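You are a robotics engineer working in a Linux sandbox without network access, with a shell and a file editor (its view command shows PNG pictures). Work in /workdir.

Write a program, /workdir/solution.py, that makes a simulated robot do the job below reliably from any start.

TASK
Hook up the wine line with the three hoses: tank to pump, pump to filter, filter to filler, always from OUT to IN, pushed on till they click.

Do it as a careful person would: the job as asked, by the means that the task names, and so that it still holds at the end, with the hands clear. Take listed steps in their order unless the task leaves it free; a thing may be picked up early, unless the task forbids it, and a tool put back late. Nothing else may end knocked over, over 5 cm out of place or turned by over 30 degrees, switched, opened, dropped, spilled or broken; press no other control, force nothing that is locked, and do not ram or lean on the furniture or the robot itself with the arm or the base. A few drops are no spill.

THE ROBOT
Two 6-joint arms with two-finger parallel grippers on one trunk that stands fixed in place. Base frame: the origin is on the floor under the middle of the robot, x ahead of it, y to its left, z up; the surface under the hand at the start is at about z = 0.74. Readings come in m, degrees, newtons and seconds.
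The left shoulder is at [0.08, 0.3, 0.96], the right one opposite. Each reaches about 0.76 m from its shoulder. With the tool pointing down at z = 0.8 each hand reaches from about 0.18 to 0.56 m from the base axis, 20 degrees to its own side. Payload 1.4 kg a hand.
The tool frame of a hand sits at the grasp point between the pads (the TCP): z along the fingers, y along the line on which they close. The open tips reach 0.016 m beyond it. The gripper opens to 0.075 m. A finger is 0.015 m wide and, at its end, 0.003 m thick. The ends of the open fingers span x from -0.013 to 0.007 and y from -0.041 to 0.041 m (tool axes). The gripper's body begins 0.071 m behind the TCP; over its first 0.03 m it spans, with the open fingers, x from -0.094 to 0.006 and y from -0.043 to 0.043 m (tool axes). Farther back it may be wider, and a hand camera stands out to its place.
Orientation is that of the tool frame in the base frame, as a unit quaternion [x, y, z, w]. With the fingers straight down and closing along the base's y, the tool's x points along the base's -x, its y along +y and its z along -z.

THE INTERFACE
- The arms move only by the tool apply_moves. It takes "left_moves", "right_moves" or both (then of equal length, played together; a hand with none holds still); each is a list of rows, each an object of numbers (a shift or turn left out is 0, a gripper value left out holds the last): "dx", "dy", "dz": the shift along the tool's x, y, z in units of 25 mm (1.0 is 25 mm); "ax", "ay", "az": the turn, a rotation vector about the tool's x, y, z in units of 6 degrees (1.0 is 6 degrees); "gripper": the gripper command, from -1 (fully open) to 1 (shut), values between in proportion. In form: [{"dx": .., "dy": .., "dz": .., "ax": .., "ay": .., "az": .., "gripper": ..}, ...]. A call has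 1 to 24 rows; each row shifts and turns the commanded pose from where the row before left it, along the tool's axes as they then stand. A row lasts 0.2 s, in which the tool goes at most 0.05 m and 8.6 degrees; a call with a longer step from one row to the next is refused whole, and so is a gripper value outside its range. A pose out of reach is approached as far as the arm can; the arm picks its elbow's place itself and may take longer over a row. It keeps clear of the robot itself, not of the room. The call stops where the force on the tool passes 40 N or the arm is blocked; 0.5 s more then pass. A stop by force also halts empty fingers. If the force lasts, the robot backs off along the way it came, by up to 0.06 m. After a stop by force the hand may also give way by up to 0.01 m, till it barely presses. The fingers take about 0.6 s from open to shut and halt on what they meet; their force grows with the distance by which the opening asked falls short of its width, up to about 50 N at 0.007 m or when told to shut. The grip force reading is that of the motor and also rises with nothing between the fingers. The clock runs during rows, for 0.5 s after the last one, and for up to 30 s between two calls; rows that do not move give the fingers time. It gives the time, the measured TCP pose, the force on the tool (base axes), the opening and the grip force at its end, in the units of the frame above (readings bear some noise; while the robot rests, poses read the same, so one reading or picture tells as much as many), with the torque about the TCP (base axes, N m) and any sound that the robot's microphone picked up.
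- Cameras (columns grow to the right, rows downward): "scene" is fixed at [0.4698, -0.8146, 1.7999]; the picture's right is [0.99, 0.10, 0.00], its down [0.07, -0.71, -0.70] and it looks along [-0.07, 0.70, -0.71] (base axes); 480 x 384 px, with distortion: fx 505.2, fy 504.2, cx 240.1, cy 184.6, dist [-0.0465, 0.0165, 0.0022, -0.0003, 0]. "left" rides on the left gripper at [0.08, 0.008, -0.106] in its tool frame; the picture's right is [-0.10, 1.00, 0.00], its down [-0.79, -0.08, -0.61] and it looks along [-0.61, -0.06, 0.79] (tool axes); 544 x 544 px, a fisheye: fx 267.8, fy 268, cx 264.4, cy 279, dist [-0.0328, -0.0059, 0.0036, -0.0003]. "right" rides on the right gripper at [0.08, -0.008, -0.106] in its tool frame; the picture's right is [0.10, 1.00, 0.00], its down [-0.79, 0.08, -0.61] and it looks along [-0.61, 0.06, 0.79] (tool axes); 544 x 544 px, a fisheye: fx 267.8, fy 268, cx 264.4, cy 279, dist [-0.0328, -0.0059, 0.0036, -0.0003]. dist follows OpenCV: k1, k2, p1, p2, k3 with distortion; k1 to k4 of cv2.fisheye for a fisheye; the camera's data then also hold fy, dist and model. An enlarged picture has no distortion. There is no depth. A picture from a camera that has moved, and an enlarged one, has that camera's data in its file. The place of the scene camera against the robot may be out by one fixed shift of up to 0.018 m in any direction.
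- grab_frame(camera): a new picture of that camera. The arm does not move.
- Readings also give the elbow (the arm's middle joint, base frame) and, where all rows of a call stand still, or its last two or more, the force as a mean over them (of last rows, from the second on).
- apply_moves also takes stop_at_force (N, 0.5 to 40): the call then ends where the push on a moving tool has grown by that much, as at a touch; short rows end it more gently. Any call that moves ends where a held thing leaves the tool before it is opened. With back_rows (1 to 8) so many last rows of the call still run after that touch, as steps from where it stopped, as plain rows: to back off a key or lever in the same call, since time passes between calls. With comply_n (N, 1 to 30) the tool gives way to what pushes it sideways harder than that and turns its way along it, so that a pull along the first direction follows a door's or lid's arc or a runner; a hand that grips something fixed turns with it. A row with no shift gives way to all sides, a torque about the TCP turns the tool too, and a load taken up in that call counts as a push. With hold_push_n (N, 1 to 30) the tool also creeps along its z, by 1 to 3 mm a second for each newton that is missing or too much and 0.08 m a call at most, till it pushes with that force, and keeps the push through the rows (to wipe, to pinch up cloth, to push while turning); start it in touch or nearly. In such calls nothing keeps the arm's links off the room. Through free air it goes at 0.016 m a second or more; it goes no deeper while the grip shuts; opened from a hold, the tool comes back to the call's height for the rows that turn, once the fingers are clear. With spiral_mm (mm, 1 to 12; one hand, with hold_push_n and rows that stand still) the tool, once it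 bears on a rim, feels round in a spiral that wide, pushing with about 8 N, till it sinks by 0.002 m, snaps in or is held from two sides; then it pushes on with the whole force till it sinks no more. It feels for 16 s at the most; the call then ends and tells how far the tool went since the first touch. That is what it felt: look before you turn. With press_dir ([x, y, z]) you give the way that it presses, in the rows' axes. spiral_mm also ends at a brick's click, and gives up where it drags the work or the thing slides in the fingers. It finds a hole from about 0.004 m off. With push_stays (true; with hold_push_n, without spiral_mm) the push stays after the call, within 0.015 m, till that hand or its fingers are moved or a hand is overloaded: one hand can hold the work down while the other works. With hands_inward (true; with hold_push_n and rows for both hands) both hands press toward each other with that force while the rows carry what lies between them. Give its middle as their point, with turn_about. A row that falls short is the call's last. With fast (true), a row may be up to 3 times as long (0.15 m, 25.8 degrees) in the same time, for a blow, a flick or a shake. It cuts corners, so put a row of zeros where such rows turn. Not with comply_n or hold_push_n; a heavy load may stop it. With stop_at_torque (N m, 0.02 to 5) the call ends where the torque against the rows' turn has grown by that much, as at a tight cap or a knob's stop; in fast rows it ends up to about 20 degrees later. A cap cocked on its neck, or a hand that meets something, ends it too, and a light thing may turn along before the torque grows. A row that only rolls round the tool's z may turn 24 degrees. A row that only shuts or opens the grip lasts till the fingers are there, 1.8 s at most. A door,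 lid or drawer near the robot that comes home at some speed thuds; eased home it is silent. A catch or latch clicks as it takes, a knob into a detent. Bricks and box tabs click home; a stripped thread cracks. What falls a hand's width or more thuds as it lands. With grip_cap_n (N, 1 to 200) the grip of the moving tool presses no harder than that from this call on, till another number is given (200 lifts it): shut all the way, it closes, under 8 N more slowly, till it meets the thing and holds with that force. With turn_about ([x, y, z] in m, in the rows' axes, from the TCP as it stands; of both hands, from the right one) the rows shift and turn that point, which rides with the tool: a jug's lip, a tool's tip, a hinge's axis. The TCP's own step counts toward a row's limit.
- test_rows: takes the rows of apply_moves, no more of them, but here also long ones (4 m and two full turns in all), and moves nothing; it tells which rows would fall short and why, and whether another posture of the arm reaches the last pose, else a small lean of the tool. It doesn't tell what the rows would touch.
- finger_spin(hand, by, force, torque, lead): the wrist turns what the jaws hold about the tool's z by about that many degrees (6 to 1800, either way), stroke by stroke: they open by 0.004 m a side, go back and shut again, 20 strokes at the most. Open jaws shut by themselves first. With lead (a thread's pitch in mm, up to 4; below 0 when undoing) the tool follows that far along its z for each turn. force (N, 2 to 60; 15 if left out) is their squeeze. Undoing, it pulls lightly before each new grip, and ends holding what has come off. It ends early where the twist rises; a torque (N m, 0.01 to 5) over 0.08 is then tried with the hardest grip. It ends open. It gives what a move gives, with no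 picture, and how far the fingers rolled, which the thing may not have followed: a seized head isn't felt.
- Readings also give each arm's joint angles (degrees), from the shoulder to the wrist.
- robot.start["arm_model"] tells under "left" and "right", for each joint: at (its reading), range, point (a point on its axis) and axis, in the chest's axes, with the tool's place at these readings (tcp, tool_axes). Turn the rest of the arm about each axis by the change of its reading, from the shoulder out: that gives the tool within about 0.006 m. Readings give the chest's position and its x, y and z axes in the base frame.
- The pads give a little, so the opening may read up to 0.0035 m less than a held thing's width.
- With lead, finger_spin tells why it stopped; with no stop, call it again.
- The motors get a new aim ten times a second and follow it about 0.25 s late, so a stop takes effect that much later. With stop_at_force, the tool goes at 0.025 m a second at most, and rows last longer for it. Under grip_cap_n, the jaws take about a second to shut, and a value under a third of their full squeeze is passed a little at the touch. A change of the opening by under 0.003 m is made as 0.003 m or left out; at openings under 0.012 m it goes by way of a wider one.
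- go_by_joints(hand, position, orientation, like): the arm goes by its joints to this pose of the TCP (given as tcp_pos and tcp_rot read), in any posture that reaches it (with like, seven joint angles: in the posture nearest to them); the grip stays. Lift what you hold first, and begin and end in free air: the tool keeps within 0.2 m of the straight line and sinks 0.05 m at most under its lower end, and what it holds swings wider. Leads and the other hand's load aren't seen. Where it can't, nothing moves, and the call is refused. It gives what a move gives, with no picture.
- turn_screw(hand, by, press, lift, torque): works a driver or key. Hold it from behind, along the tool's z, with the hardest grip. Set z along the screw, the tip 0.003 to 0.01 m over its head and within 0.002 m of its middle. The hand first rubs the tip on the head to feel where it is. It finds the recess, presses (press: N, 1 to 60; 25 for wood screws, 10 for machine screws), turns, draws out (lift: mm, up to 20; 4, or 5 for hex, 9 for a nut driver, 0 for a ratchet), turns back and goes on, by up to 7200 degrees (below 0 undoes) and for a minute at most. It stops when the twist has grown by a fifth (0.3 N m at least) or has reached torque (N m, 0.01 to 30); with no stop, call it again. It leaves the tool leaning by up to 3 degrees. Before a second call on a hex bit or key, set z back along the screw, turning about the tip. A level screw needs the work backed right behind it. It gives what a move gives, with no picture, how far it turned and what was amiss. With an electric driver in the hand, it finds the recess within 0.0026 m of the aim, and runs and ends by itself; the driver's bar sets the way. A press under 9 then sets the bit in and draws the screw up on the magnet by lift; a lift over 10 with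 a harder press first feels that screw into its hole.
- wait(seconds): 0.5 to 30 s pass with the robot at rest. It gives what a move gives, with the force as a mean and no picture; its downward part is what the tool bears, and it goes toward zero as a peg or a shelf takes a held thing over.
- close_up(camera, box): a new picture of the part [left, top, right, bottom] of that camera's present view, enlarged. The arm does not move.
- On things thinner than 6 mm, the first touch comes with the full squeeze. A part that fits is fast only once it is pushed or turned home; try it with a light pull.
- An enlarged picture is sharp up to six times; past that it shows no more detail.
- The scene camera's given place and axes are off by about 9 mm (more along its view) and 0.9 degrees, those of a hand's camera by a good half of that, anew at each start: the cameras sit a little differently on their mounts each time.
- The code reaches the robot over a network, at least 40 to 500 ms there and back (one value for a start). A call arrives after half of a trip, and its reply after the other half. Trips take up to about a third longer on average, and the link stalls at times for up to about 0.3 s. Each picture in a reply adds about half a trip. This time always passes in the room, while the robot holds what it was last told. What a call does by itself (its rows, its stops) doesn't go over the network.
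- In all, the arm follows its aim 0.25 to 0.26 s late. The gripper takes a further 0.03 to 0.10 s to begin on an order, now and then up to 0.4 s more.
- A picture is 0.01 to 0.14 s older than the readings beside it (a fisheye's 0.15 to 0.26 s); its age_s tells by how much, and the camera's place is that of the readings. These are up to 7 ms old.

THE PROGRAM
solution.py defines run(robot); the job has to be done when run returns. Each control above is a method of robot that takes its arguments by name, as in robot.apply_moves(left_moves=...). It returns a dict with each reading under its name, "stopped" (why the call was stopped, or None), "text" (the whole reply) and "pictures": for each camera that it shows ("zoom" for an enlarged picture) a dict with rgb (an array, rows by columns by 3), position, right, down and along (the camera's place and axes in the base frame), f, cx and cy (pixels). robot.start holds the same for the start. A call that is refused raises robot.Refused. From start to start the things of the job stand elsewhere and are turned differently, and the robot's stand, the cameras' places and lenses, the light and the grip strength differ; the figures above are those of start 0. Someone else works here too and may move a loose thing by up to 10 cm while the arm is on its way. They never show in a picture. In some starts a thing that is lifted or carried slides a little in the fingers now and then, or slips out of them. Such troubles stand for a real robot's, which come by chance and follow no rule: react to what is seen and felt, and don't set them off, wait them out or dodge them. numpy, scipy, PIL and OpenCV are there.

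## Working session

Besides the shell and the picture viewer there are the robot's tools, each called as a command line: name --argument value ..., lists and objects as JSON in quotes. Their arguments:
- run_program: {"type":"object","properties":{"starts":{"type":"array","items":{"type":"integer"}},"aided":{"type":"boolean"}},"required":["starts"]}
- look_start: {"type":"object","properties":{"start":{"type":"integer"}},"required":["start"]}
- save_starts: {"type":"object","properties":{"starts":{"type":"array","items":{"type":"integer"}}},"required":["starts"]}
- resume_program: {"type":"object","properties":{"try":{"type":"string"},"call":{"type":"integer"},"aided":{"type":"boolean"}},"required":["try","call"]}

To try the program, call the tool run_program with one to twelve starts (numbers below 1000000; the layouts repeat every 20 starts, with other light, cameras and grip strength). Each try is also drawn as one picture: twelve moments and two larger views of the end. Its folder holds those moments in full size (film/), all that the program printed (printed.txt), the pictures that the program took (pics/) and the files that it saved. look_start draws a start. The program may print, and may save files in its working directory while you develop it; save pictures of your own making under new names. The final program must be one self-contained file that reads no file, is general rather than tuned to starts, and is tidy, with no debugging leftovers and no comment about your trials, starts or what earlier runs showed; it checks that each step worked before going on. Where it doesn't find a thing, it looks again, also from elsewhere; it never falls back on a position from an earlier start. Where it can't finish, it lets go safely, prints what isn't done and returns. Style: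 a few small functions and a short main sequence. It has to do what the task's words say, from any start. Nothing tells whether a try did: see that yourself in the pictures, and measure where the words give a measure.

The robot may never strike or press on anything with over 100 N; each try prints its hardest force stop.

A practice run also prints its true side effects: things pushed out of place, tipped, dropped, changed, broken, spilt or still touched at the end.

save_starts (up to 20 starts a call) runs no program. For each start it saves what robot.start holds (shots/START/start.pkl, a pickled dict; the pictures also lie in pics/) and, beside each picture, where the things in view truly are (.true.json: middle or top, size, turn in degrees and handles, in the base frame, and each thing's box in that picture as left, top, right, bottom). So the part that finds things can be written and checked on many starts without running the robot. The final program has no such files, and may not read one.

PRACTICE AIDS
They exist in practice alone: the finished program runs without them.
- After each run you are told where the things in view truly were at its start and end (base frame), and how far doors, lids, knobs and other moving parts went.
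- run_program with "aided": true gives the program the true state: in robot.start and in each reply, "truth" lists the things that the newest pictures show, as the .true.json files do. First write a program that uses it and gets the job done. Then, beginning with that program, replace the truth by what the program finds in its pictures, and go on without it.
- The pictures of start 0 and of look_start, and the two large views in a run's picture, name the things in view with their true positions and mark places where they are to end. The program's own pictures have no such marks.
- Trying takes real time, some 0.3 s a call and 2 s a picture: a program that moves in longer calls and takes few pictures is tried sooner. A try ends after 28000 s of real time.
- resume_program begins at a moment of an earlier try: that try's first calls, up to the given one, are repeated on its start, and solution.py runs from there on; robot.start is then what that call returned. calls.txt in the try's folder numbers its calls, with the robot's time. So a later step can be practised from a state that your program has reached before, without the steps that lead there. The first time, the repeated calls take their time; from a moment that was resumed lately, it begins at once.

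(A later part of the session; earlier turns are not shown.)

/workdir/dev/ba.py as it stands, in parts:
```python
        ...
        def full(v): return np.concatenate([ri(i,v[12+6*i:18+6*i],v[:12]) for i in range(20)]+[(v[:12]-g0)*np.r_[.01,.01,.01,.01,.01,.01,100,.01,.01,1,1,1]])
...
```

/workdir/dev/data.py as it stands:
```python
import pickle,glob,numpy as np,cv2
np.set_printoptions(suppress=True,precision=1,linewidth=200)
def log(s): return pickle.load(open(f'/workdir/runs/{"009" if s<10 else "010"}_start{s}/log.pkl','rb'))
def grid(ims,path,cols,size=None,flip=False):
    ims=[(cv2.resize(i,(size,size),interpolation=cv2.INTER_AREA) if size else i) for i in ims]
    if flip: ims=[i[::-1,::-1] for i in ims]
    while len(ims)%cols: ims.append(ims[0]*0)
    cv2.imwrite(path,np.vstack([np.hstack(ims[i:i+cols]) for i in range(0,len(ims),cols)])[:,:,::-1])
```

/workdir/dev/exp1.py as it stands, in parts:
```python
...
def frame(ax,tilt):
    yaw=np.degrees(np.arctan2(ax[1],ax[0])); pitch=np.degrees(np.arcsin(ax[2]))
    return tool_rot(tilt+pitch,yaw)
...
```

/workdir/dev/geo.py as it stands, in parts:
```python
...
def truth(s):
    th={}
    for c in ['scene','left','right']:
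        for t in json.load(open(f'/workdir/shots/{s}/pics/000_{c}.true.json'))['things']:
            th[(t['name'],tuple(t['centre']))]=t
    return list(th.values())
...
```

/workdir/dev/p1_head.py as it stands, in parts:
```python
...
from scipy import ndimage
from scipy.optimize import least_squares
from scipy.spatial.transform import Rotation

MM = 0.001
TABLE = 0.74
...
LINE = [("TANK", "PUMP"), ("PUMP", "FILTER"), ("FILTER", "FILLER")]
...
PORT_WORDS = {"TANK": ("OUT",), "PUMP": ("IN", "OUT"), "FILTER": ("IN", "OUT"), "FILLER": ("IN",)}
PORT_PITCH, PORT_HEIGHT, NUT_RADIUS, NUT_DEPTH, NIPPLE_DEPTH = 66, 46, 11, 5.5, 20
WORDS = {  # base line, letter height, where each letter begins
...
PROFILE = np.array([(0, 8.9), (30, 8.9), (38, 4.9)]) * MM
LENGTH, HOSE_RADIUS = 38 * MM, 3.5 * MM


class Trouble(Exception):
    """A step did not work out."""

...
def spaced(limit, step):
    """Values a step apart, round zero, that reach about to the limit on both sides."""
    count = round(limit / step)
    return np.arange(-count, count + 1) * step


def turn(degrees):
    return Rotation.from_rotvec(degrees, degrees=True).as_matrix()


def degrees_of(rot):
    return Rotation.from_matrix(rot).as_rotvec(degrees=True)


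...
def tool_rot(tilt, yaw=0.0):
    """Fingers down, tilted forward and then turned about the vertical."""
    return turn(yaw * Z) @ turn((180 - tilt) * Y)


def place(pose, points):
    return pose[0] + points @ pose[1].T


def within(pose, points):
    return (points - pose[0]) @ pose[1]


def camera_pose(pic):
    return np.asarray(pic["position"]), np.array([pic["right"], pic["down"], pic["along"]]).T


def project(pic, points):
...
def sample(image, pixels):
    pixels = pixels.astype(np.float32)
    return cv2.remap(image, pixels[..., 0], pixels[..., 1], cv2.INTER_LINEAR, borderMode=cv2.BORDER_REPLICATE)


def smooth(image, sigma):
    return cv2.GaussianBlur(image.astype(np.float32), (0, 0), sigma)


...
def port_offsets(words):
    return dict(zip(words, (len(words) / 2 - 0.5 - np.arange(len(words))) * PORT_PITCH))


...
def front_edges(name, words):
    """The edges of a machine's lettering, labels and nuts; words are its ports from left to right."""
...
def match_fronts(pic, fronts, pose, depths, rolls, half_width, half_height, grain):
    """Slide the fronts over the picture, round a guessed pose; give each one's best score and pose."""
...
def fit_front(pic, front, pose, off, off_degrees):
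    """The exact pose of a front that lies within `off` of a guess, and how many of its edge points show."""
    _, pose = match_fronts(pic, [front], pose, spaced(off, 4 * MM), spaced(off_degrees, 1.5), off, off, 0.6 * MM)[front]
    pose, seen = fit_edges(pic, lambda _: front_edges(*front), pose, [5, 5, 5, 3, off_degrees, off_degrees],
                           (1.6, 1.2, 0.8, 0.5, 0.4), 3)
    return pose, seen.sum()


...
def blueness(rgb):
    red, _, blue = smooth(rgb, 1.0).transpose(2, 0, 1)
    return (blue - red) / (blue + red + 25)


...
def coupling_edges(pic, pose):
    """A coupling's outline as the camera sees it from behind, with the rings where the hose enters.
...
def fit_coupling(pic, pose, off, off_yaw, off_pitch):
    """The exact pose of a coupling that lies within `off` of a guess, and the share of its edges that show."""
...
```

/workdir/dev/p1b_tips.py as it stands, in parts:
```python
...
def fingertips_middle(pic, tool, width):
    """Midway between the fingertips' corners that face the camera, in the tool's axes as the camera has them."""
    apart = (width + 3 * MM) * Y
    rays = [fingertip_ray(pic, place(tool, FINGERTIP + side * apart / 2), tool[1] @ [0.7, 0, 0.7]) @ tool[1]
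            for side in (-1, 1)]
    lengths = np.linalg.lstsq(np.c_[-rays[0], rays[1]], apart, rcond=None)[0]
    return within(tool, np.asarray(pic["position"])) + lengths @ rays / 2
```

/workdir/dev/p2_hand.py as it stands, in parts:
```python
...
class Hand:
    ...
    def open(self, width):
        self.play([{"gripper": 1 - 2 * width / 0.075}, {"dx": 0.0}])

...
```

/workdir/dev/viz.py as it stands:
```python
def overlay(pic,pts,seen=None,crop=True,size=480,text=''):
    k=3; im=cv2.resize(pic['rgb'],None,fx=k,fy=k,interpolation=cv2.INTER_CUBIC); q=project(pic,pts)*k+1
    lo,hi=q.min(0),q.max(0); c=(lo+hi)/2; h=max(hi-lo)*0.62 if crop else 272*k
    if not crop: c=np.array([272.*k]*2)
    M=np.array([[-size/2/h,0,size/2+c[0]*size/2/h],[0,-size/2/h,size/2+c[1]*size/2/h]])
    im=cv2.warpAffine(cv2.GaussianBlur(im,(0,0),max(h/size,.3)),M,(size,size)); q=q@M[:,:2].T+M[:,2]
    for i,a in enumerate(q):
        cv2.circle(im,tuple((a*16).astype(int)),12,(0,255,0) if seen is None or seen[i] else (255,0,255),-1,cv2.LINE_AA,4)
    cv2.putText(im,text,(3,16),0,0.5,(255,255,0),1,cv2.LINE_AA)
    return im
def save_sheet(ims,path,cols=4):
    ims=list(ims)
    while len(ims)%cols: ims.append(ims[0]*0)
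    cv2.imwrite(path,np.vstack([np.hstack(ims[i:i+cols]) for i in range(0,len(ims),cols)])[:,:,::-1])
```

View /workdir/view/s.png

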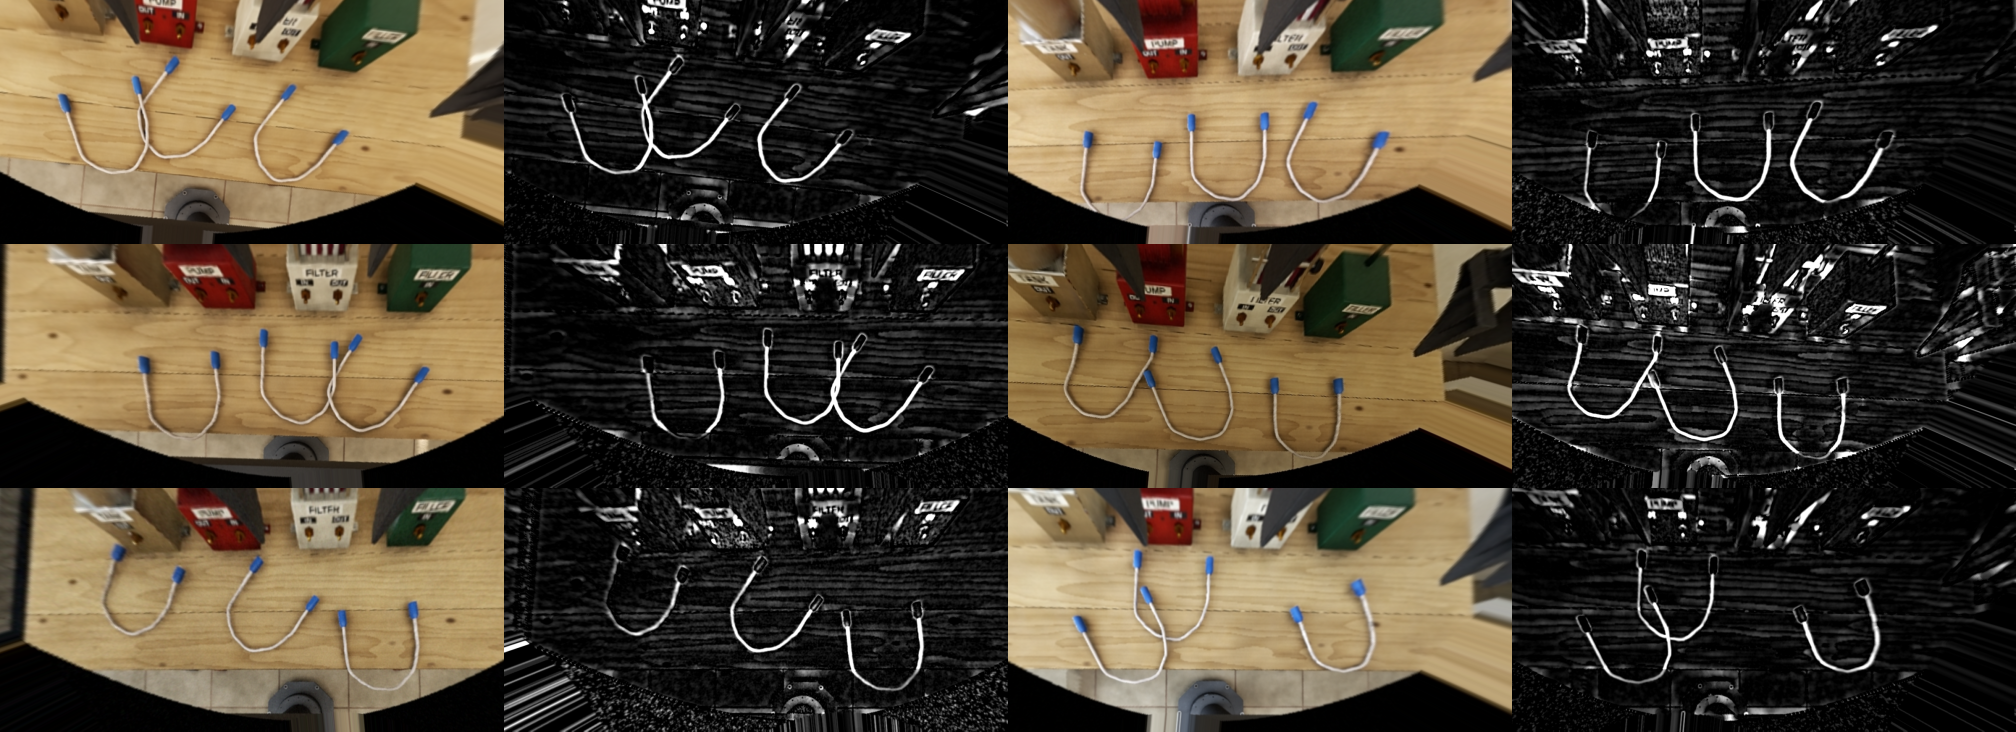

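```bash
cd /workdir/dev && cat > p1c_map.py <<'E'


# ---------------------------------------------------------------- the table from above

MAP_CORNER, MAP_SIZE, MAP_LEVEL = np.array([0.05, -0.7]), (700, 1400), TABLE + 7 * MM
HOSE_LENGTH, STRIDE = 0.39, 8 * MM


def on_map(layer, points):
    """A map layer's values at points (x, y)."""
    cells = (points[..., :2] - MAP_CORNER) / MM
    return ndimage.map_coordinates(layer, np.moveaxis(cells, -1, 0), order=1)


def directions(degrees):
    return np.stack([np.cos(np.radians(degrees)), np.sin(np.radians(degrees))], -1)


def table_map(pics):
    """Two layers of 1 mm cells, from 0 to 1: where something is blue, and where it is white and thin."""
    grid = np.dstack([*(np.indices(MAP_SIZE) * MM + MAP_CORNER[:, None, None]), np.full(MAP_SIZE, MAP_LEVEL)])
    rgb, inside = np.full((*MAP_SIZE, 3), 128, np.uint8), np.zeros(MAP_SIZE)
    for pic in pics:
        pixels = project(pic, grid)
        margin = np.minimum(pixels, len(pic["rgb"]) - 1 - pixels).min(2)
        rgb[margin > inside] = sample(pic["rgb"], pixels)[margin > inside]
        inside = np.maximum(inside, margin)
    blue = np.clip(blueness(rgb) / 0.2, 0, 1)
    white = np.log(smooth(rgb, 0.8).min(2) + 25)
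    white = cv2.morphologyEx(white, cv2.MORPH_TOPHAT, cv2.getStructuringElement(cv2.MORPH_ELLIPSE, (21, 21)))
    return blue, smooth(np.clip(white / 0.4 - 0.2, 0, 1) * (1 - blue), 1.2)


def find_couplings(blue, white):
    """The middles (x, y) and the headings of the blue sleeves with a hose behind them."""
    def patch(along, across):
        return np.array(list(product(along, across))) * MM

    body, tail = patch(range(-16, 17, 4), (-5, 0, 5)), patch(range(-44, -23, 4), (0,))
    around = np.vstack([patch(range(-16, 17, 8), (-14, 14)), patch((-25, 25), (-5, 5))])
    middles = np.argwhere(smooth(blue, 4)[::2, ::2] > 0.45) * 2 * MM + MAP_CORNER
    headings = np.arange(-180, 180, 4)

    def cover(layer, points, degrees):
        return on_map(layer, middles[:, None] + points @ turn(degrees * Z)[:2, :2].T).mean(1)

    scores = np.array([cover(blue, body, h) - 0.5 * cover(blue, around, h) + 0.4 * cover(white, tail, h)
                       for h in headings])
    found = []
    while scores.size and scores.max() > 0.65:
        i, j = np.unravel_index(scores.argmax(), scores.shape)
        found.append((middles[j], headings[i]))
        along, across = np.abs((middles - middles[j]) @ turn(headings[i] * Z)[:2, :2]).T
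        scores[:, (along < 30 * MM) & (across < 14 * MM)] = 0
    return found


def follow_hose(white, start, degrees):
    """Yield, stride by stride, the smoothest white tracks from a point on: their points, headings and costs."""
    tracks, headings, costs = np.tile(start, (3, 1, 1)), degrees + np.array([-10.0, 0, 10]), np.zeros(3)
    bends = spaced(30, 5)
    while True:
        turned = headings[:, None] + bends
        strides = directions(turned) * STRIDE
        seen = sum(on_map(white, tracks[:, -1:] + part * strides) for part in (0.33, 0.67, 1)) / 3
        totals = (costs[:, None] + 1.5 * (1 - seen) + (bends / 18) ** 2).ravel()
        ends, turned = (tracks[:, -1:] + strides).reshape(-1, 2), turned.ravel()
        order = totals.argsort()
        _, first = np.unique(np.c_[ends / (2.5 * MM), turned / 10].round()[order], axis=0, return_index=True)
        keep = order[np.sort(first)[:1200]]
        tracks = np.concatenate([tracks[keep // len(bends)], ends[keep, None]], axis=1)
        headings, costs = turned[keep], totals[keep]
        yield tracks, headings, costs


def hoses_from(white, coupling, others):
    """For each of the other couplings: the cost and the points of the best hose that would join it to this one."""
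    def rear(middle, degrees):
        return middle - directions(degrees) * LENGTH / 2

    best = [(np.inf, None)] * len(others)
    for count, (tracks, headings, costs) in zip(range(1, int(1.2 * HOSE_LENGTH / STRIDE)),
                                                follow_hose(white, rear(*coupling), coupling[1] + 180)):
        for i, other in enumerate(others):
            along, across = ((rear(*other) - tracks[:, -1]) @ turn(other[1] * Z)[:2, :2]).T
            askew = (headings - other[1] + 180) % 360 - 180
            totals = (costs + (along / STRIDE) ** 2 + (across / (3 * MM)) ** 2 + (askew / 20) ** 2
                      + ((count * STRIDE + along - HOSE_LENGTH) / (15 * MM)) ** 2)
            if totals.min() < best[i][0]:
                best[i] = totals.min(), tracks[totals.argmin()]
    return best
E
cat > t5.py <<'E'
from data import *
import time,sys,geo
exec(open('p1_head.py').read()+open('p1c_map.py').read())
ims=[]
for s in range(20):
  for side in ('left','right'):
    e=log(s)[side,'top']; pic=dict(e['pic']); t=time.time()
    T=np.array([t_['centre'] for t_ in geo.truth(s) if t_['name']=='hose coupling'])
    blue,white=table_map([pic]); cs=find_couplings(blue,white)
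    px=project(pic,np.array([[*c[0],MAP_LEVEL] for c in cs]))
    def cor(v):
        Q=turn(v); p=dict(pic); p['position']=e['pose'][0]+Q@(pic['position']-e['pose'][0])
        for k in ('right','down','along'): p[k]=Q@pic[k]
        return p
    def res(v):
        d=project(cor(v),T)[:,None]-px[None]; return d[np.arange(len(T)),np.linalg.norm(d,axis=2).argmin(1)].ravel()
    v=min((least_squares(res,np.array(g,float),loss='cauchy',f_scale=4) for g in product((-4,0,4),(-4,4),(0,))),key=lambda r:r.cost).x
    pic=cor(v); t=time.time(); blue,white=table_map([pic]); cs=sorted(find_couplings(blue,white),key=lambda c:-c[0][1]); t1=time.time()
    im=np.dstack([white,white,np.maximum(white,blue)])*200; im=im.astype(np.uint8); out=''
    for i,c in enumerate(cs):
        b=hoses_from(white,c,cs); o=np.argsort([x[0] for x in b]); tr=b[o[0]][1]
        L=np.linalg.norm(np.diff(np.vstack([tr,cs[o[0]][0]-directions(cs[o[0]][1])*LENGTH/2]),axis=0),axis=1).sum()
        out+=f' {i}>{o[0]} {b[o[0]][0]:.0f}/{b[o[1]][0]:.0f} {L*1000:.0f}'
        cv2.polylines(im,[((tr-MAP_CORNER)/MM)[:,::-1].astype(np.int32)],False,[(255,0,0),(0,255,0),(255,0,255),(255,255,0),(0,255,255),(255,128,0),(9,9,255)][i%7],2)
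    print(s,side[0],len(cs),np.round(v),f'{t1-t:.1f} {time.time()-t1:.1f}s',out,flush=True)
    if side=='left': ims.append(cv2.resize(im[50:600,150:1250][::-1,::-1],None,fx=0.45,fy=0.45,interpolation=cv2.INTER_AREA))
grid(ims,'../view/s.png',4)
E
python3 t5.py
```

```text
0 l 7 [-6. -4.  1.] 0.9 8.0s  0>2 11/36 415 1>3 9/352 417 2>0 10/107 414 3>1 9/102 417 4>6 21/23 427 5>4 23/333 429 6>4 21/333 426
0 r 6 [-3. -0.  3.] 0.7 7.0s  0>2 21/44 409 1>3 10/350 419 2>0 21/92 410 3>1 10/91 418 4>5 8/347 410 5>4 8/342 410
1 l 16 [ 1.  5. -4.] 0.9 18.1s  0>3 355/360 204 1>9 64/65 376 2>3 368/374 227 3>6 356/370 250 4>9 130/133 254 5>6 276/364 218 6>5 222/229 237 7>8 173/176 215 8>1 64/73 380 9>1 63/70 380 10>11 9/65 415 11>10 9/346 414 12>13 16/158 407 13>12 15/224 406 14>15 28/351 410 15>14 29/327 411
1 r 9 [-2.  3.  1.] 1.1 10.5s  0>2 244/378 251 1>3 159/378 439 2>2 378/532 201 3>4 18/65 417 4>3 17/293 414 5>6 22/172 418 6>5 23/269 421 7>8 28/351 424 8>7 30/340 426
2 l 6 [-2.  1.  6.] 0.6 6.3s  0>1 14/74 423 1>3 14/14 347 2>3 11/79 413 3>2 11/15 413 4>5 10/351 422 5>4 11/147 421
2 r 6 [ 4. -5.  4.] 0.5 4.8s  0>1 39/126 442 1>3 17/40 356 2>3 21/142 425 3>1 17/20 357 4>5 10/345 419 5>4 10/174 418
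3 l 16 [2. 3. 2.] 0.7 12.9s  0>8 181/264 212 1>8 232/297 179 2>9 76/230 405 3>8 285/327 150 4>8 81/131 316 5>9 75/264 418 6>6 378/490 202 7>8 354/373 125 8>4 79/116 322 9>10 10/194 421 10>9 10/351 420 11>12 9/351 409 12>11 9/341 410 13>14 22/23 394 14>13 23/339 394 15>13 23/330 401
3 r 6 [ 1.  1. -0.] 0.4 4.4s  0>1 15/140 420 1>0 15/350 422 2>3 11/346 421 3>2 11/352 421 4>5 9/351 414 5>4 7/343 412
4 l 31 [2. 1. 1.] 1.1 25.5s  0>10 336/340 198 1>10 79/84 366 2>10 281/295 233 3>10 77/79 380 4>22 344/369 237 5>19 330/379 229 6>6 345/360 210 7>0 81/87 319 8>22 106/106 294 9>0 96/99 297 10>2 264/274 231 11>24 79/218 375 12>19 240/251 213 13>2 205/249 216 14>0 113/118 280 15>0 138/142 260 16>22 128/129 268 17>22 345/366 217 18>3 87/91 302 19>22 320/336 225 20>0 76/82 333 21>6 354/369 215 22>12 340/366 161 23>6 375/377 237 24>25 11/38 422 25>24 10/16 419 26>27 9/38 417 27>26 9/16 420 28>30 12/14 413 29>28 14/338 419 30>28 11/335 417
4 r 7 [ 1.  1. -2.] 0.5 5.3s  0>1 17/40 413 1>0 18/20 413 2>3 9/262 412 3>2 9/18 411 4>6 8/350 405 5>5 325/1319 269 6>4 8/347 406
5 l 33 [ 2.  2. -0.] 1.1 27.4s  0>24 225/325 534 1>22 199/211 201 2>18 72/74 353 3>14 304/324 239 4>4 373/405 217 5>24 98/140 406 6>22 84/111 313 7>21 98/113 339 8>18 80/116 392 9>21 104/129 318 10>14 352/372 187 11>21 172/356 283 12>22 142/170 242 13>24 122/225 455 14>17 370/374 193 15>14 260/278 227 16>22 72/90 350 17>14 308/336 224 18>23 74/77 384 19>18 70/88 391 20>14 221/227 251 21>21 380/406 204 22>12 189/224 266 23>18 69/84 382 24>25 11/41 421 25>24 10/30 421 26>27 9/52 417 27>26 9/160 417 28>30 16/18 404 29>28 19/283 409 30>28 16/264 408 31>32 340/346 202 32>31 349/357 225
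5 r 7 [ 1. -1. -5.] 0.5 5.3s  0>1 21/48 418 1>0 21/29 418 2>3 10/52 417 3>2 11/159 418 4>5 12/56 414 5>4 12/286 413 6>6 323/4185 260
6 l 7 [ 5.  3. -2.] 0.5 5.4s  0>2 17/120 430 1>3 11/102 425 2>0 17/49 430 3>1 11/49 426 4>6 11/11 413 5>4 11/66 410 6>4 11/65 412
6 r 6 [-1. -0.  4.] 0.4 4.7s  0>2 28/82 417 1>3 10/96 417 2>4 31/53 404 3>1 10/45 417 4>5 12/354 422 5>4 12/67 422
7 l 7 [ 2. -2. -1.] 0.5 5.5s  0>1 31/288 406 1>0 31/350 405 2>3 9/200 417 3>2 9/144 417 4>6 15/212 425 5>5 339/1805 225 6>4 14/54 425
7 r 6 [-2.  1. -1.] 0.4 4.7s  0>1 281/360 339 1>3 85/341 482 2>3 15/162 415 3>2 14/98 417 4>5 9/216 418 5>4 9/53 414
8 l 22 [-0. -2. -2.] 0.9 17.8s  0>0 375/421 201 1>14 69/69 352 2>13 281/329 242 3>13 266/292 226 4>0 218/241 243 5>11 150/219 300 6>0 154/158 278 7>11 181/293 292 8>1 102/106 285 9>1 83/97 317 10>11 216/364 250 11>11 378/564 202 12>1 70/87 353 13>15 73/378 350 14>1 70/100 347 15>16 7/77 403 16>15 7/28 403 17>18 10/78 410 18>17 10/28 409 19>20 26/26 399 20>19 27/336 399 21>19 26/334 403
8 r 7 [-2.  3. -0.] 0.5 5.3s  0>0 369/2017 214 1>2 20/83 410 2>4 26/92 327 3>4 9/211 411 4>3 9/27 411 5>6 7/346 409 6>5 8/338 409
9 l 6 [ 4.  0. -0.] 0.4 4.6s  0>1 17/67 423 1>0 17/303 421 2>3 7/171 410 3>2 7/73 409 4>5 7/211 412 5>4 8/40 413
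9 r 6 [-5.  3. -1.] 0.4 4.7s  0>1 28/83 394 1>0 27/282 394 2>3 8/45 406 3>2 8/53 409 4>5 9/204 417 5>4 8/51 414
10 l 38 [-0.  1.  3.] 1.1 32.8s  0>3 356/362 225 1>20 65/66 367 2>8 182/189 306 3>23 366/367 196 4>3 315/320 239 5>22 215/245 233 6>8 189/203 288 7>20 66/67 360 8>28 96/251 400 9>22 106/145 297 10>27 81/82 306 11>28 94/171 349 12>27 71/72 331 13>22 243/278 205 14>22 229/252 232 15>28 133/141 463 16>28 137/184 408 17>19 347/350 190 18>23 359/362 209 19>22 335/380 221 20>1 65/67 368 21>22 285/302 227 22>13 302/337 175 23>4 368/372 182 24>1 65/67 353 25>7 199/226 237 26>1 64/67 357 27>7 195/214 237 28>29 8/87 408 29>28 9/208 409 30>31 11/14 401 31>30 10/22 400 32>30 14/20 368 33>32 21/24 380 34>32 20/22 380 35>32 20/23 377 36>36 351/425 211 37>33 79/92 338
10 r 9 [ 1. -3.  2.] 0.6 6.9s  0>0 379/449 203 1>1 378/448 202 2>1 311/379 233 3>4 24/78 429 4>3 25/166 429 5>7 7/9 378 6>5 10/263 418 7>5 7/327 379 8>7 24/39 409
11 l 38 [-1.  1.  0.] 1.1 32.0s  0>27 304/360 215 1>28 85/100 330 2>29 123/142 391 3>9 350/376 197 4>29 168/190 372 5>3 356/369 206 6>29 117/124 474 7>29 223/250 309 8>1 343/360 197 9>27 213/273 280 10>8 298/311 232 11>29 118/125 260 12>31 67/187 382 13>31 70/175 404 14>31 98/135 458 15>31 108/123 467 16>27 273/312 245 17>29 108/116 267 18>22 292/292 235 19>1 89/97 318 20>19 288/289 264 21>1 84/95 336 22>18 364/372 191 23>22 354/375 221 24>31 73/165 393 25>1 117/122 282 26>6 77/78 359 27>31 79/374 445 28>1 79/90 334 29>6 74/76 364 30>6 73/76 356 31>32 10/113 416 32>31 11/344 418 33>34 13/144 425 34>33 13/133 422 35>37 17/20 428 36>35 19/31 429 37>35 16/35 426
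11 r 6 [-1. -1. -3.] 0.5 4.6s  0>1 20/139 416 1>0 21/349 417 2>3 10/132 418 3>2 9/101 413 4>5 10/237 415 5>4 10/29 416
12 l 7 [3. 1. 1.] 0.4 5.3s  0>1 14/344 425 1>0 14/354 423 2>3 10/90 419 3>2 10/346 419 4>6 9/10 417 5>4 10/61 418 6>4 9/68 417
12 r 6 [ 1.  1. -3.] 0.4 4.5s  0>1 26/347 418 1>0 26/350 417 2>3 12/77 411 3>2 12/347 412 4>5 7/352 411 5>4 7/72 411
13 l 28 [-3. -2. -3.] 0.9 21.5s  0>20 64/67 353 1>20 67/70 351 2>19 87/112 395 3>17 106/124 287 4>21 101/371 436 5>17 94/113 297 6>21 107/246 449 7>21 110/236 450 8>19 211/225 264 9>19 192/217 266 10>17 337/375 162 11>19 301/306 203 12>19 246/290 229 13>19 340/373 196 14>0 85/108 317 15>2 378/378 174 16>19 188/200 257 17>5 95/107 296 18>0 65/68 362 19>12 321/377 181 20>0 65/68 345 21>22 8/17 411 22>21 7/73 410 23>24 13/17 419 24>23 15/73 418 25>27 33/36 409 26>25 35/220 413 27>25 34/213 413
13 r 10 [-0.  1. -2.] 0.5 7.2s  0>3 195/270 311 1>3 219/316 261 2>3 277/378 252 3>3 380/469 204 4>5 16/23 414 5>4 15/35 413 6>7 10/32 417 7>6 10/73 416 8>9 31/344 409 9>8 32/237 418
14 l 31 [-1. -1.  0.] 1.0 24.0s  0>24 58/174 393 1>8 362/374 192 2>1 348/364 217 3>21 130/159 320 4>14 78/86 339 5>1 321/323 211 6>4 318/339 220 7>24 94/111 308 8>1 269/285 231 9>24 233/280 432 10>21 171/206 251 11>24 98/165 283 12>16 245/255 233 13>24 115/209 307 14>16 374/376 185 15>24 63/147 416 16>16 351/359 190 17>21 101/110 331 18>9 366/376 210 19>22 66/87 387 20>18 357/359 205 21>21 369/640 199 22>24 56/124 363 23>22 64/75 385 24>25 15/357 412 25>24 14/350 411 26>27 10/185 418 27>26 10/347 417 28>30 24/24 414 29>28 25/292 414 30>28 25/296 414
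14 r 8 [ 3. -2.  0.] 0.5 5.7s  0>0 378/2851 184 1>3 42/351 426 2>3 42/364 426 3>1 43/44 423 4>5 11/162 415 5>4 10/351 414 6>7 16/348 404 7>6 15/191 402
15 l 31 [-2.  1. -2.] 0.9 23.9s  0>22 169/170 272 1>4 273/286 237 2>12 265/276 217 3>6 375/375 199 4>14 352/373 216 5>22 100/119 323 6>7 296/372 285 7>17 121/123 260 8>21 145/152 241 9>2 255/289 222 10>21 167/173 239 11>11 366/395 215 12>22 86/101 362 13>23 98/139 447 14>2 280/332 218 15>4 287/298 211 16>3 361/369 207 17>9 73/74 409 18>2 247/263 233 19>9 71/72 411 20>23 260/375 458 21>2 70/71 341 22>23 244/360 447 23>24 10/37 417 24>23 9/17 417 25>26 11/38 420 26>25 13/17 423 27>30 30/31 418 28>30 28/29 413 29>28 29/31 418 30>28 28/30 416
15 r 8 [-1. -0.  1.] 0.5 5.6s  0>0 375/422 201 1>0 330/380 197 2>3 26/53 420 3>5 14/26 409 4>5 10/241 417 5>4 10/15 418 6>7 16/347 419 7>6 16/345 418
16 l 10 [ 1. -0.  0.] 0.6 7.1s  0>1 10/16 417 1>0 10/67 416 2>3 8/17 412 3>2 9/66 413 4>7 9/10 409 5>5 336/338 210 6>6 346/347 211 7>4 9/334 409 8>5 359/368 220 9>4 10/326 413
16 r 6 [-0.  5.  0.] 0.4 4.3s  0>1 30/35 406 1>0 30/79 407 2>3 21/39 413 3>2 20/75 414 4>5 9/347 418 5>4 9/338 418
17 l 12 [-2. -2.  0.] 0.9 8.6s  0>2 20/141 417 1>3 17/153 425 2>0 19/37 417 3>1 17/38 423 4>8 10/11 409 5>9 320/354 228 6>9 336/347 213 7>9 343/353 217 8>4 9/330 409 9>9 341/369 224 10>4 11/323 413 11>8 136/143 279
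17 r 13 [-2.  2. -1.] 0.7 9.5s  0>2 30/101 405 1>3 22/196 394 2>3 43/149 309 3>1 22/41 396 4>11 9/354 413 5>11 100/262 343 6>11 95/245 333 7>12 302/324 189 8>11 249/308 237 9>12 323/334 181 10>11 128/276 303 11>4 9/344 413 12>11 130/294 308
18 l 29 [-3. -3. -1.] 0.9 22.2s  0>6 362/364 208 1>18 118/137 286 2>18 175/176 250 3>13 160/183 306 4>20 201/238 273 5>5 377/381 216 6>5 361/377 208 7>9 350/362 196 8>21 96/373 332 9>13 262/293 201 10>3 208/237 234 11>9 336/365 185 12>3 73/76 359 13>3 126/141 263 14>12 76/84 337 15>18 103/109 315 16>20 230/253 271 17>20 283/327 237 18>21 283/379 466 19>20 323/375 210 20>20 379/423 203 21>22 8/350 404 22>21 8/349 405 23>24 9/17 412 24>23 9/71 411 25>25 370/576 202 26>28 15/16 421 27>26 16/60 422 28>26 15/62 421
18 r 6 [-1. -1. -1.] 0.4 4.3s  0>1 33/366 410 1>0 33/356 411 2>3 10/16 413 3>2 10/58 414 4>5 9/17 414 5>4 9/59 414
19 l 17 [ 2.  2. -1.] 0.8 12.5s  0>10 98/125 341 1>10 189/190 275 2>2 376/509 201 3>10 324/376 233 4>10 154/169 273 5>2 240/368 256 6>2 131/137 302 7>8 83/86 314 8>7 86/104 316 9>7 84/98 313 10>11 92/377 407 11>12 10/347 417 12>11 10/346 417 13>14 12/27 417 14>16 10/11 378 15>16 13/26 403 16>14 10/13 377
19 r 6 [1. 2. 2.] 0.4 4.4s  0>1 28/337 417 1>0 27/342 411 2>3 10/22 417 3>5 6/10 388 4>5 8/22 412 5>3 5/8 386
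```

```bash
cd /workdir/dev && python3 - <<'E'
t=open('p1_head.py').read()
t=t.replace('PORT_PITCH, PORT_HEIGHT, NUT_RADIUS, NUT_DEPTH, NIPPLE_DEPTH = 66, 46, 11, 5.5, 20','PORT_PITCH, PORT_HEIGHT, NUT_RADIUS, NUT_DEPTH, NIPPLE_DEPTH = 66, 50, 11, 5.5, 20')
t=t.replace('''LENGTH, HOSE_RADIUS = 38 * MM, 3.5 * MM
''','''LENGTH, HOSE_RADIUS = 38 * MM, 3.5 * MM

# The hand: midway between the fingertips' corners that face the camera, in the tool frame.
FINGERTIP = np.array([5.5, 0, 15.6]) * MM
''')
t=t.replace('from scipy.optimize import least_squares\n','')
open('p1_head.py','w').write(t)
t=open('p1c_map.py').read()
t=t.replace('np.array([0.05, -0.7]), (700, 1400)','np.array([0.05, -0.62]), (700, 1240)').replace('HOSE_LENGTH, STRIDE = 0.39,','HOSE_LENGTH, STRIDE = 0.415,').replace('[:1200]','[:700]')
t=t.replace('''    scores = np.array([cover(blue, body, h) - 0.5 * cover(blue, around, h) + 0.4 * cover(white, tail, h)
                       for h in headings])''','''    scores = np.array([cover(blue, body, h) - cover(blue, around, h) + 0.4 * cover(white, tail, h) for h in headings])''')
open('p1c_map.py','w').write(t)
E
cat > p2_hand.py <<'E'


# ---------------------------------------------------------------- the hands

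class Hand:
    def __init__(self, robot, side):
        self.robot, self.side, self.sign = robot, side, 1 if side == "left" else -1
        self.note(robot.start)
        self.lens = robot.start["pictures"][side]
        eye, axes = camera_pose(self.lens)
        self.mount = within(self.pose, eye), self.pose[1].T @ axes

    def note(self, reply):
        self.pose = np.array(reply[self.side + "_tcp_pos"]), Rotation.from_quat(reply[self.side + "_tcp_rot"]).as_matrix()
        self.width = reply[self.side + "_grip_width"]

    def play(self, rows, **options):
        reply = self.robot.apply_moves(**{self.side + "_moves": rows}, **options)
        self.note(reply)
        return reply

    def rows_to(self, pose, step):
        shift, spin = pose[0] - self.pose[0], degrees_of(self.pose[1].T @ pose[1])
        count = min(int(max(np.linalg.norm(shift) / step, np.linalg.norm(spin) / 7)) + 1, 22)
        return [dict(zip(("dx", "dy", "dz", "ax", "ay", "az"),
                         [*(shift @ self.pose[1] @ turn(spin * i / count) / count / 0.025).tolist(),
                          *(spin / count / 6).tolist()])) for i in range(count)]

    def nudge(self, by, step, **options):
        """Shift the hand's aim; the move may be stopped."""
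        return self.play(self.rows_to((self.pose[0] + by, self.pose[1]), step) + [{"dx": 0.0}] * 2, **options)

    def move(self, pose, step=0.035):
        """Go through free air to a pose."""
        stopped = self.play(self.rows_to(pose, step) + [{"dx": 0.0}] * 2)["stopped"]
        if stopped:
            raise Trouble(f"the {self.side} hand was stopped: {stopped}")

    def shift(self, by, step=0.02):
        self.move((self.pose[0] + by, self.pose[1]), step)

    def open(self, width):
        self.play([{"gripper": 1 - 2 * width / 0.075}, {"dx": 0.0}])

    def look(self, point, radius):
        """An enlarged picture of what lies within a radius of a point."""
        eye, axes = place(self.pose, self.mount[0]), self.pose[1] @ self.mount[1]
        lens = dict(self.lens, position=eye, right=axes[:, 0], down=axes[:, 1], along=axes[:, 2])
        half = np.clip(lens["f"] * np.arctan2(radius, np.linalg.norm(point - eye)), 30, 250)
        middle = np.clip(project(lens, point), half, len(lens["rgb"]) - half)
        box = [int(v) for v in (*(middle - half), *(middle + half))]
        return dict(self.robot.close_up(camera=self.side, box=box)["pictures"]["zoom"], position=eye)

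    def find_own_fingertips(self):
        """Correct the camera's place on the hand, once two pictures agree on where the fingertips are."""
        found = []
        for y, width in ((0.25, 0.075), (0.25, 0.036), (0.30, 0.055), (0.35, 0.045), (0.20, 0.065), (0.28, 0.04)):
            self.move((np.array([0.32, self.sign * y, TABLE + 0.12]), tool_rot(0)))
            self.open(width)
            tip = fingertips_middle(self.look(place(self.pose, FINGERTIP), width / 2 + 0.024), self.pose, self.width)
            for other in found:
                if np.linalg.norm(tip - other) < 1.5 * MM and np.linalg.norm(tip - FINGERTIP) < 25 * MM:
                    self.mount = self.mount[0] + FINGERTIP - (tip + other) / 2, self.mount[1]
                    return
            found.append(tip)
        raise Trouble(f"the {self.side} camera does not show its fingertips")

    def park(self):
        parked = np.array([0.33, self.sign * 0.42, TABLE + 0.22]), tool_rot(30)
        if np.linalg.norm(self.pose[0] - parked[0]) > 0.02:
            self.move(parked)
E
cat > p3_job.py <<'E'


def take_turn(hands, y):
    """The hand on the side of y; the other one gets out of its way."""
    hand, other = hands if y > 0 else hands[::-1]
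    other.park()
    return hand


# ---------------------------------------------------------------- finding the machines and the hoses

class Port:
    """front: the machine's name and its ports from left to right. centre: the origin of that front."""

    def __init__(self, front, word, centre):
        self.front, self.word, self.centre = front, word, centre
        self.offset = port_offsets(front[1])[word] * MM * Y
        self.place = centre + self.offset
        self.filled = False

    def __str__(self):
        return f"{self.front[0]} {self.word}"


def search_fronts(pic, fronts, near, half_width, half_depth):
    """For each machine that shows near a point: the share of its edges that fit, its front and its pose."""
    matches = match_fronts(pic, fronts, (near, np.eye(3)), spaced(half_depth, 0.012), spaced(6, 3), half_width, 0.06, MM)
    found = {}
    for front, (score, pose) in sorted(matches.items(), key=lambda match: -match[1][0]):
        if score > 0.5 and front[0] not in found and all(np.linalg.norm(pose[0] - f[2][0]) > 0.08 for f in found.values()):
            pose, count = fit_front(pic, front, pose, 0.012, 3)
            pose, count = fit_front(pic, front, pose, 0.004, 3)
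            found[front[0]] = count / len(front_edges(*front)[0]), front, pose
    return found


def find_ports(hands):
    """Read the machines' labels, from more than one place if need be."""
    fronts = [(name, words) for name in PORT_WORDS for words in permutations(PORT_WORDS[name])]
    known = {}
    for views, y in enumerate((0.2, -0.2, 0.35, -0.35, 0.05, -0.05)):
        hand = take_turn(hands, y)
        hand.open(0.075)
        hand.move((np.array([0.34, y, TABLE + 0.21]), tool_rot(GRIP_TILT)))
        for aside in (0.13, -0.13):
            near = np.array([0.55, y + aside, TABLE + PORT_HEIGHT * MM])
            for name, (share, front, pose) in search_fronts(hand.look(near + 0.03 * Z, 0.17), fronts, near, 0.16, 0.12).items():
                if share > known.get(name, (0.9,))[0]:
                    upright = hand.pose[0] + within(pose, pose[0] - hand.pose[0] + pose[0])
                    known[name] = share, front, np.array([*upright[:2], near[2]])
        if len(known) == len(PORT_WORDS):
            return {(name, word): Port(front, word, centre) for name, (_, front, centre) in known.items() for word in front[1]}
    raise Trouble("cannot find " + ", ".join(set(PORT_WORDS) - set(known)))


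class Overview:
    """The couplings and hoses on the table, seen from above and put in place by a machine's front."""

    def __init__(self, hands, link, ports, aside=0.0):
        middle = (link[0].centre + link[1].centre) / 2 + aside * Y
        hand = take_turn(hands, middle[1])
        hand.move((np.array([0.32 + (middle[0] - 0.5) / 2, middle[1], TABLE + 0.29]), tool_rot(10)))
        hand.open(0)
        fits = [(*fit, port) for port in link
                for fit in search_fronts(hand.look(port.centre + 0.02 * Z, 0.12), [port.front], port.centre, 0.06, 0.04).values()]
        if not fits or max(fit[0] for fit in fits) < 0.6:
            raise Trouble("no machine shows from above")
        _, _, seen, port = max(fits, key=lambda fit: fit[0])
        pics = [hand.look(np.array([0.33, middle[1] + y, TABLE]), 0.24) for y in (0.27, 0, -0.27)]
        pics = [dict(pic, position=port.centre + within(seen, pic["position"]),
                     **{axis: pic[axis] @ seen[1] for axis in ("right", "down", "along")}) for pic in pics]
        self.eye = pics[0]["position"]
        self.blue, self.white = table_map(pics)
        self.couplings = find_couplings(self.blue, self.white)
        self.on_port = {}
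        for port in ports:
            spot = self.shadow(port.place - (NUT_DEPTH * MM + LENGTH / 2) * X)
            near = [i for i, (at, _) in enumerate(self.couplings) if np.linalg.norm(at - spot) < 0.018]
            if near:
                self.on_port[port] = near[0]
            elif port.filled:
                self.on_port[port] = len(self.couplings)
                self.couplings.append((spot, 0.0))
        self.loose = [i for i in range(len(self.couplings)) if i not in self.on_port.values()]
        self.hoses = [hoses_from(self.white, coupling, self.couplings) for coupling in self.couplings]
        costs = np.array([[cost for cost, _ in row] for row in self.hoses])
        self.mates = pair_up(np.minimum(costs, costs.T), tuple(range(len(costs))))[1]

    def shadow(self, point):
        """Where a point above the table shows on the map."""
        return (self.eye + (point - self.eye) * (MAP_LEVEL - self.eye[2]) / (point[2] - self.eye[2]))[:2]

    def pose_of(self, i):
        (x, y), degrees = self.couplings[i]
        rot = turn(degrees * Z)
        return np.array([x, y, TABLE + PROFILE[0, 1]]) + rot @ X * LENGTH / 2, rot


def pair_up(costs, ends):
    """The cheapest way to join the ends in pairs: its cost, and each end's mate. An end may stay single."""
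    if not ends:
        return 0, {}
    first, rest = ends[0], ends[1:]
    cost, mates = pair_up(costs, rest)
    best = cost + 30, mates
    for other in rest:
        if costs[first, other] < 60:
            cost, mates = pair_up(costs, tuple(end for end in rest if end != other))
            if cost + costs[first, other] < best[0]:
                best = cost + costs[first, other], {first: other, other: first, **mates}
    return best


# ---------------------------------------------------------------- handling a coupling

GRIP_TILT, GRIP_POINT, GRIP_OPENING = 45, np.array([-22.5, 0, -7.5]) * MM, 0.034
HOME = -6 * MM


def gripping(coupling, offset=0.0):
    """The pose of the tool that holds a coupling, or stands off from it by an offset in the coupling's axes."""
    rot = coupling[1] @ tool_rot(GRIP_TILT)
    return place(coupling, GRIP_POINT + offset) - rot @ FINGERTIP, rot


def see_coupling(hand, pic, guess, off, off_yaw, off_pitch):
    pose, share = fit_coupling(pic, guess, off, off_yaw, off_pitch)
    if share < 0.5:
        raise Trouble("the coupling is not where it was")
    return pose


def pick(hand, coupling):
    """Close in on a coupling by sight and take it; give its pose in the hand."""
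    hand.open(GRIP_OPENING)
    for height, off, off_yaw in ((0.06, 0.022, 12), (0.035, 0.008, 3), (0.018, 0.005, 2)):
        hand.move(gripping(coupling, np.array([-height / 3, 0, height - GRIP_POINT[2]])), 0.03)
        coupling = see_coupling(hand, hand.look(place(coupling, -0.02 * X), 0.025 + off), coupling, off, off_yaw, 4)
    hand.move(gripping(coupling), 0.01)
    hand.open(0)
    if abs(hand.width - 2 * PROFILE[0, 1]) > 3 * MM:
        raise Trouble("the fingers did not close on the coupling alone")
    return within(hand.pose, coupling[0]), hand.pose[1].T @ coupling[1]


class Docking:
    """A held coupling and a port, both as the hand's camera sees them."""

    def __init__(self, hand, port):
        self.hand, self.port, self.held = hand, port, None
        hand.move(gripping((port.centre, np.eye(3)), np.array([-0.09, 0, 0.045])))
        hand.open(0.075)
        found = search_fronts(hand.look(port.centre + 0.02 * Z, 0.085), [port.front], port.centre, 0.03, 0.025)
        if not found:
            raise Trouble(f"{port} does not show")
        self.front = found[port.front[0]][2]

    def coupling(self):
        return place(self.hand.pose, self.held[0]), self.hand.pose[1] @ self.held[1]

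    def mouth(self):
        """Where the coupling's mouth is, from the foot of the nipple."""
        return within(self.front, self.coupling()[0]) - self.port.offset

    def look(self, off):
        hand = self.hand
        if hand.width < 0.014:
            raise Trouble("the coupling slipped out")
        pic = hand.look(place(self.front, self.port.offset + 0.012 * Z), 0.056)
        front, count = fit_front(pic, self.port.front, self.front, off, 1)
        if count < 80:
            raise Trouble(f"lost sight of {self.port}")
        self.front = place(front, self.port.offset) - self.front[1] @ self.port.offset, self.front[1]
        coupling = see_coupling(hand, pic, self.coupling(), 0.006, 1, 6)
        self.held = within(hand.pose, coupling[0]), hand.pose[1].T @ coupling[1]

    def steer(self, mouth, step=0.015):
        """Bring the mouth to a place before the port, and the coupling in line with the nipple."""
        at, rot = self.coupling()
        spin = self.front[1] @ rot.T
        self.hand.move((at + mouth - self.mouth() - spin @ (at - self.hand.pose[0]), spin @ self.hand.pose[1]), step)

    def carry(self):
        hand = self.hand
        back = min(0, -0.07 - self.mouth()[0])
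        hand.shift(np.array([back / 2, 0, 0.015]), 0.01)
        hand.shift(np.array([back / 2, 0, 0.055]))
        self.steer(np.array([-0.07, 0, 0.025]), 0.025)
        self.steer(np.array([-0.055, 0, 0]))
        self.look(0.012)

    def line_up(self):
        for stand_off in (0.035, 0.025, 0.024, 0.023, 0.023, 0.023):
            self.steer(-stand_off * X)
            self.look(0.006)
            if stand_off < 0.03 and np.linalg.norm(self.mouth()[1:]) < 1.2 * MM:
                return

    def push(self):
        """Push on in short steps till it clicks, then take the load off. Tell whether it is home."""
        hand = self.hand
        start, aimed, clicked = hand.pose[0][0], 0.0, False
        while not clicked and aimed - (hand.pose[0][0] - start) < 0.02:
            entered = self.mouth()[0] > -(NIPPLE_DEPTH - 2) * MM
            if not entered and aimed - (hand.pose[0][0] - start) > 0.005:
                break
            reply = hand.nudge(4 * MM * X - self.mouth() * [0, 1, 1] * (0 if entered else 0.7), 0.002)
            aimed += 4 * MM
            clicked = bool(reply.get("heard"))
            self.look(0.006)
            if reply["stopped"]:
                aimed = hand.pose[0][0] - start
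                break
        hand.nudge(-0.7 * (aimed - (hand.pose[0][0] - start)) * X, 0.003)
        return clicked and self.mouth()[0] > HOME - 3 * MM


def let_go(hand):
    hand.open(GRIP_OPENING)
    hand.nudge(np.array([-0.04, 0, 0.06]), 0.015)


def lay_down(hand, port):
    """Put a coupling that is still in the fingers back on the table, and clear the hand."""
    if 0.003 < hand.width < GRIP_OPENING - 0.005 and hand.pose[0][2] > TABLE + 0.03:
        hand.nudge(min(0, port.place[0] - 0.13 - hand.pose[0][0]) * X, 0.01)
        hand.nudge((TABLE + 0.022 - hand.pose[0][2]) * Z, 0.01)
    let_go(hand)


def connect(hands, link, port, ports, aside):
    """Put the right coupling on one port of a link."""
    view = Overview(hands, link, ports, aside)
    if port is link[0]:
        way = np.sign(link[0].place[1] - link[1].place[1])
        end = max(view.loose, key=lambda i: way * view.couplings[i][0][1], default=None)
    else:
        end = view.mates.get(view.on_port[link[0]])
    if end not in view.loose:
        raise Trouble(f"no coupling for {port} in sight")
    coupling = view.pose_of(end)
    hand = take_turn(hands, coupling[0][1] + port.place[1])
    try:
        docking = Docking(hand, port)
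        docking.held = pick(hand, coupling)
        docking.carry()
        for _ in range(3):
            docking.line_up()
            if docking.push():
                port.filled = True
                return let_go(hand)
            hand.shift((-0.028 - docking.mouth()[0]) * X, 0.004)
            docking.look(0.006)
        raise Trouble(f"no click at {port}")
    except Trouble:
        lay_down(hand, port)
        raise


def run(robot):
    hands = Hand(robot, "left"), Hand(robot, "right")
    for hand in hands:
        hand.find_own_fingertips()
    ports = find_ports(hands)
    for source, sink in LINE:
        link = ports[source, "OUT"], ports[sink, "IN"]
        for port in link:
            for aside in (0, 0.04, -0.04):
                try:
                    connect(hands, link, port, ports.values(), aside)
                    break
                except Trouble as trouble:
                    print(f"{port}: {trouble}")
    for hand in hands:
        hand.park()
E
cat > debug.py <<'E'


# ---- development only
import pickle, time
np.set_printoptions(suppress=True, precision=1, linewidth=220)
_IMS, _MAPS, _T = [], [], [0.0]
def _wrap(owner, name, after):
    old = owner[name] if isinstance(owner, dict) else getattr(owner, name)
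    def new(*a, **k):
        r = old(*a, **k); after(r, *a, **k); return r
    owner.__setitem__(name, new) if isinstance(owner, dict) else setattr(owner, name, new)
def _played(r, h, rows, **k):
    _T[0] = r['clock']; h.dbg = r
    if r['stopped'] or r.get('heard'): print(f"  ! t={r['clock']} {h.side} stopped={r['stopped']} heard={r.get('heard')} F={r[h.side+'_ft_force']}")
_wrap(Hand, 'play', _played)
_wrap(Hand, 'find_own_fingertips', lambda r, h: print('mount', h.side, h.mount[0] * 1000))
_wrap(globals(), 'find_ports', lambda r, *a: print('ports', {str(p): (p.place * 1000).round().astype(int).tolist()[:2] for p in r.values()}))
_wrap(globals(), 'search_fronts', lambda r, *a: print('  fronts', [(k, round(v[0], 2), (v[2][0] * 1000).round().astype(int).tolist(), degrees_of(v[2][1]).round(1).tolist()) for k, v in r.items()]))
_LAST = {}
def _fc(r, pic, pose, *a):
    _LAST['share'] = r[1]; pts = place(r[0], coupling_edges(pic, r[0])[0])[::2]
    if _LAST.get('pic') is pic: pts = np.vstack([pts, _LAST['pts']])
    else: print(f'  coupling t={_T[0]}', r[0][0] * 1000, degrees_of(r[0][1]), 'moved', (r[0][0] - pose[0]) * 1000, round(r[1], 2))
    _IMS.append(overlay(pic, pts, crop=False, size=240, text=f'{_T[0]} {r[1]:.2f}'))
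_wrap(globals(), 'fit_coupling', _fc)
def _ff(r, pic, front, pose, *a): _LAST.update(pic=pic, n=r[1], rot=degrees_of(pose[1].T @ r[0][1]), pts=place(r[0], front_edges(*front)[0])[::5])
_wrap(globals(), 'fit_front', _ff)
def _dl(r, d, *a):
    h = d.hand
    print(f'  dock t={_T[0]} mouth', d.mouth() * 1000, 'rot', degrees_of(d.front[1].T @ d.coupling()[1]), 'held', (d.held[0] - FINGERTIP) @ tool_rot(45).T * 1000, degrees_of(tool_rot(45) @ d.held[1]), 'n', _LAST['n'], _LAST['rot'], round(_LAST['share'], 2), 'F', np.array(h.dbg.get(h.side + '_mean force') or h.dbg[h.side + '_ft_force']))
_wrap(Docking, 'look', _dl)
def _tm(r, pics):
    grid = np.dstack([*(np.indices(MAP_SIZE) * MM + MAP_CORNER[:, None, None]), np.full(MAP_SIZE, MAP_LEVEL)])
    rgb, inside = np.full((*MAP_SIZE, 3), 128, np.uint8), np.zeros(MAP_SIZE)
    for pic in pics:
        px = project(pic, grid); m = np.minimum(px, 543 - px).min(2); rgb[m > inside] = sample(pic['rgb'], px)[m > inside]; inside = np.maximum(inside, m)
    _LAST['map'] = rgb; _LAST['pics'] = pics
_wrap(globals(), 'table_map', _tm)
def _ov(r, v, *a, **k):
    im = _LAST['map'].copy(); q = lambda p: ((np.asarray(p) - MAP_CORNER) / MM)[..., ::-1].astype(np.int32)
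    for i, (at, deg) in enumerate(v.couplings):
        cv2.line(im, q(at), q(at + directions(deg) * 0.035), (255, 0, 0) if i in v.loose else (0, 255, 0), 2)
        if v.mates.get(i, -1) > i: cv2.polylines(im, [q(v.hoses[i][v.mates[i]][1])], False, [(255, 0, 255), (0, 160, 0), (0, 0, 0)][i % 3], 2)
    im = cv2.resize(im[::-1, ::-1][50:], None, fx=0.4, fy=0.4, interpolation=cv2.INTER_AREA); cv2.putText(im, str(_T[0]), (3, 16), 0, 0.5, (255, 255, 0), 1)
    pickle.dump(_LAST['pics'], open(f'view{len(_MAPS)}.pkl', 'wb')); _MAPS.append(im)
    print(f'view t={_T[0]}', [(i, (c[0] * 1000).round().astype(int).tolist(), int(c[1]), v.mates.get(i), *sorted(round(min(x[0], 999)) for x in v.hoses[i])[:2]) for i, c in enumerate(v.couplings)], {str(p): i for p, i in v.on_port.items()})
_wrap(Overview, '__init__', _ov)
_run = run
def run(robot):
    t = time.time()
    try: _run(robot)
    finally:
        print('real', round(time.time() - t))
        if _IMS: save_sheet(_IMS, 'fits.png', 10)
        if _MAPS: save_sheet(_MAPS, 'maps.png', 3)
E
cat > mk.sh <<'E'
#!/bin/bash
cd /workdir/dev
if [ "$1" = final ]; then cat p1_head.py p1b_tips.py p1c_map.py p2_hand.py p3_job.py > ../solution.py
else cat p1_head.py p1b_tips.py p1c_map.py p2_hand.py p3_job.py viz.py debug.py > ../solution.py; fi
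python3 -c "exec(open('/workdir/solution.py').read())"
E
chmod +x mk.sh; ./mk.sh
```

```text
(no output)
```

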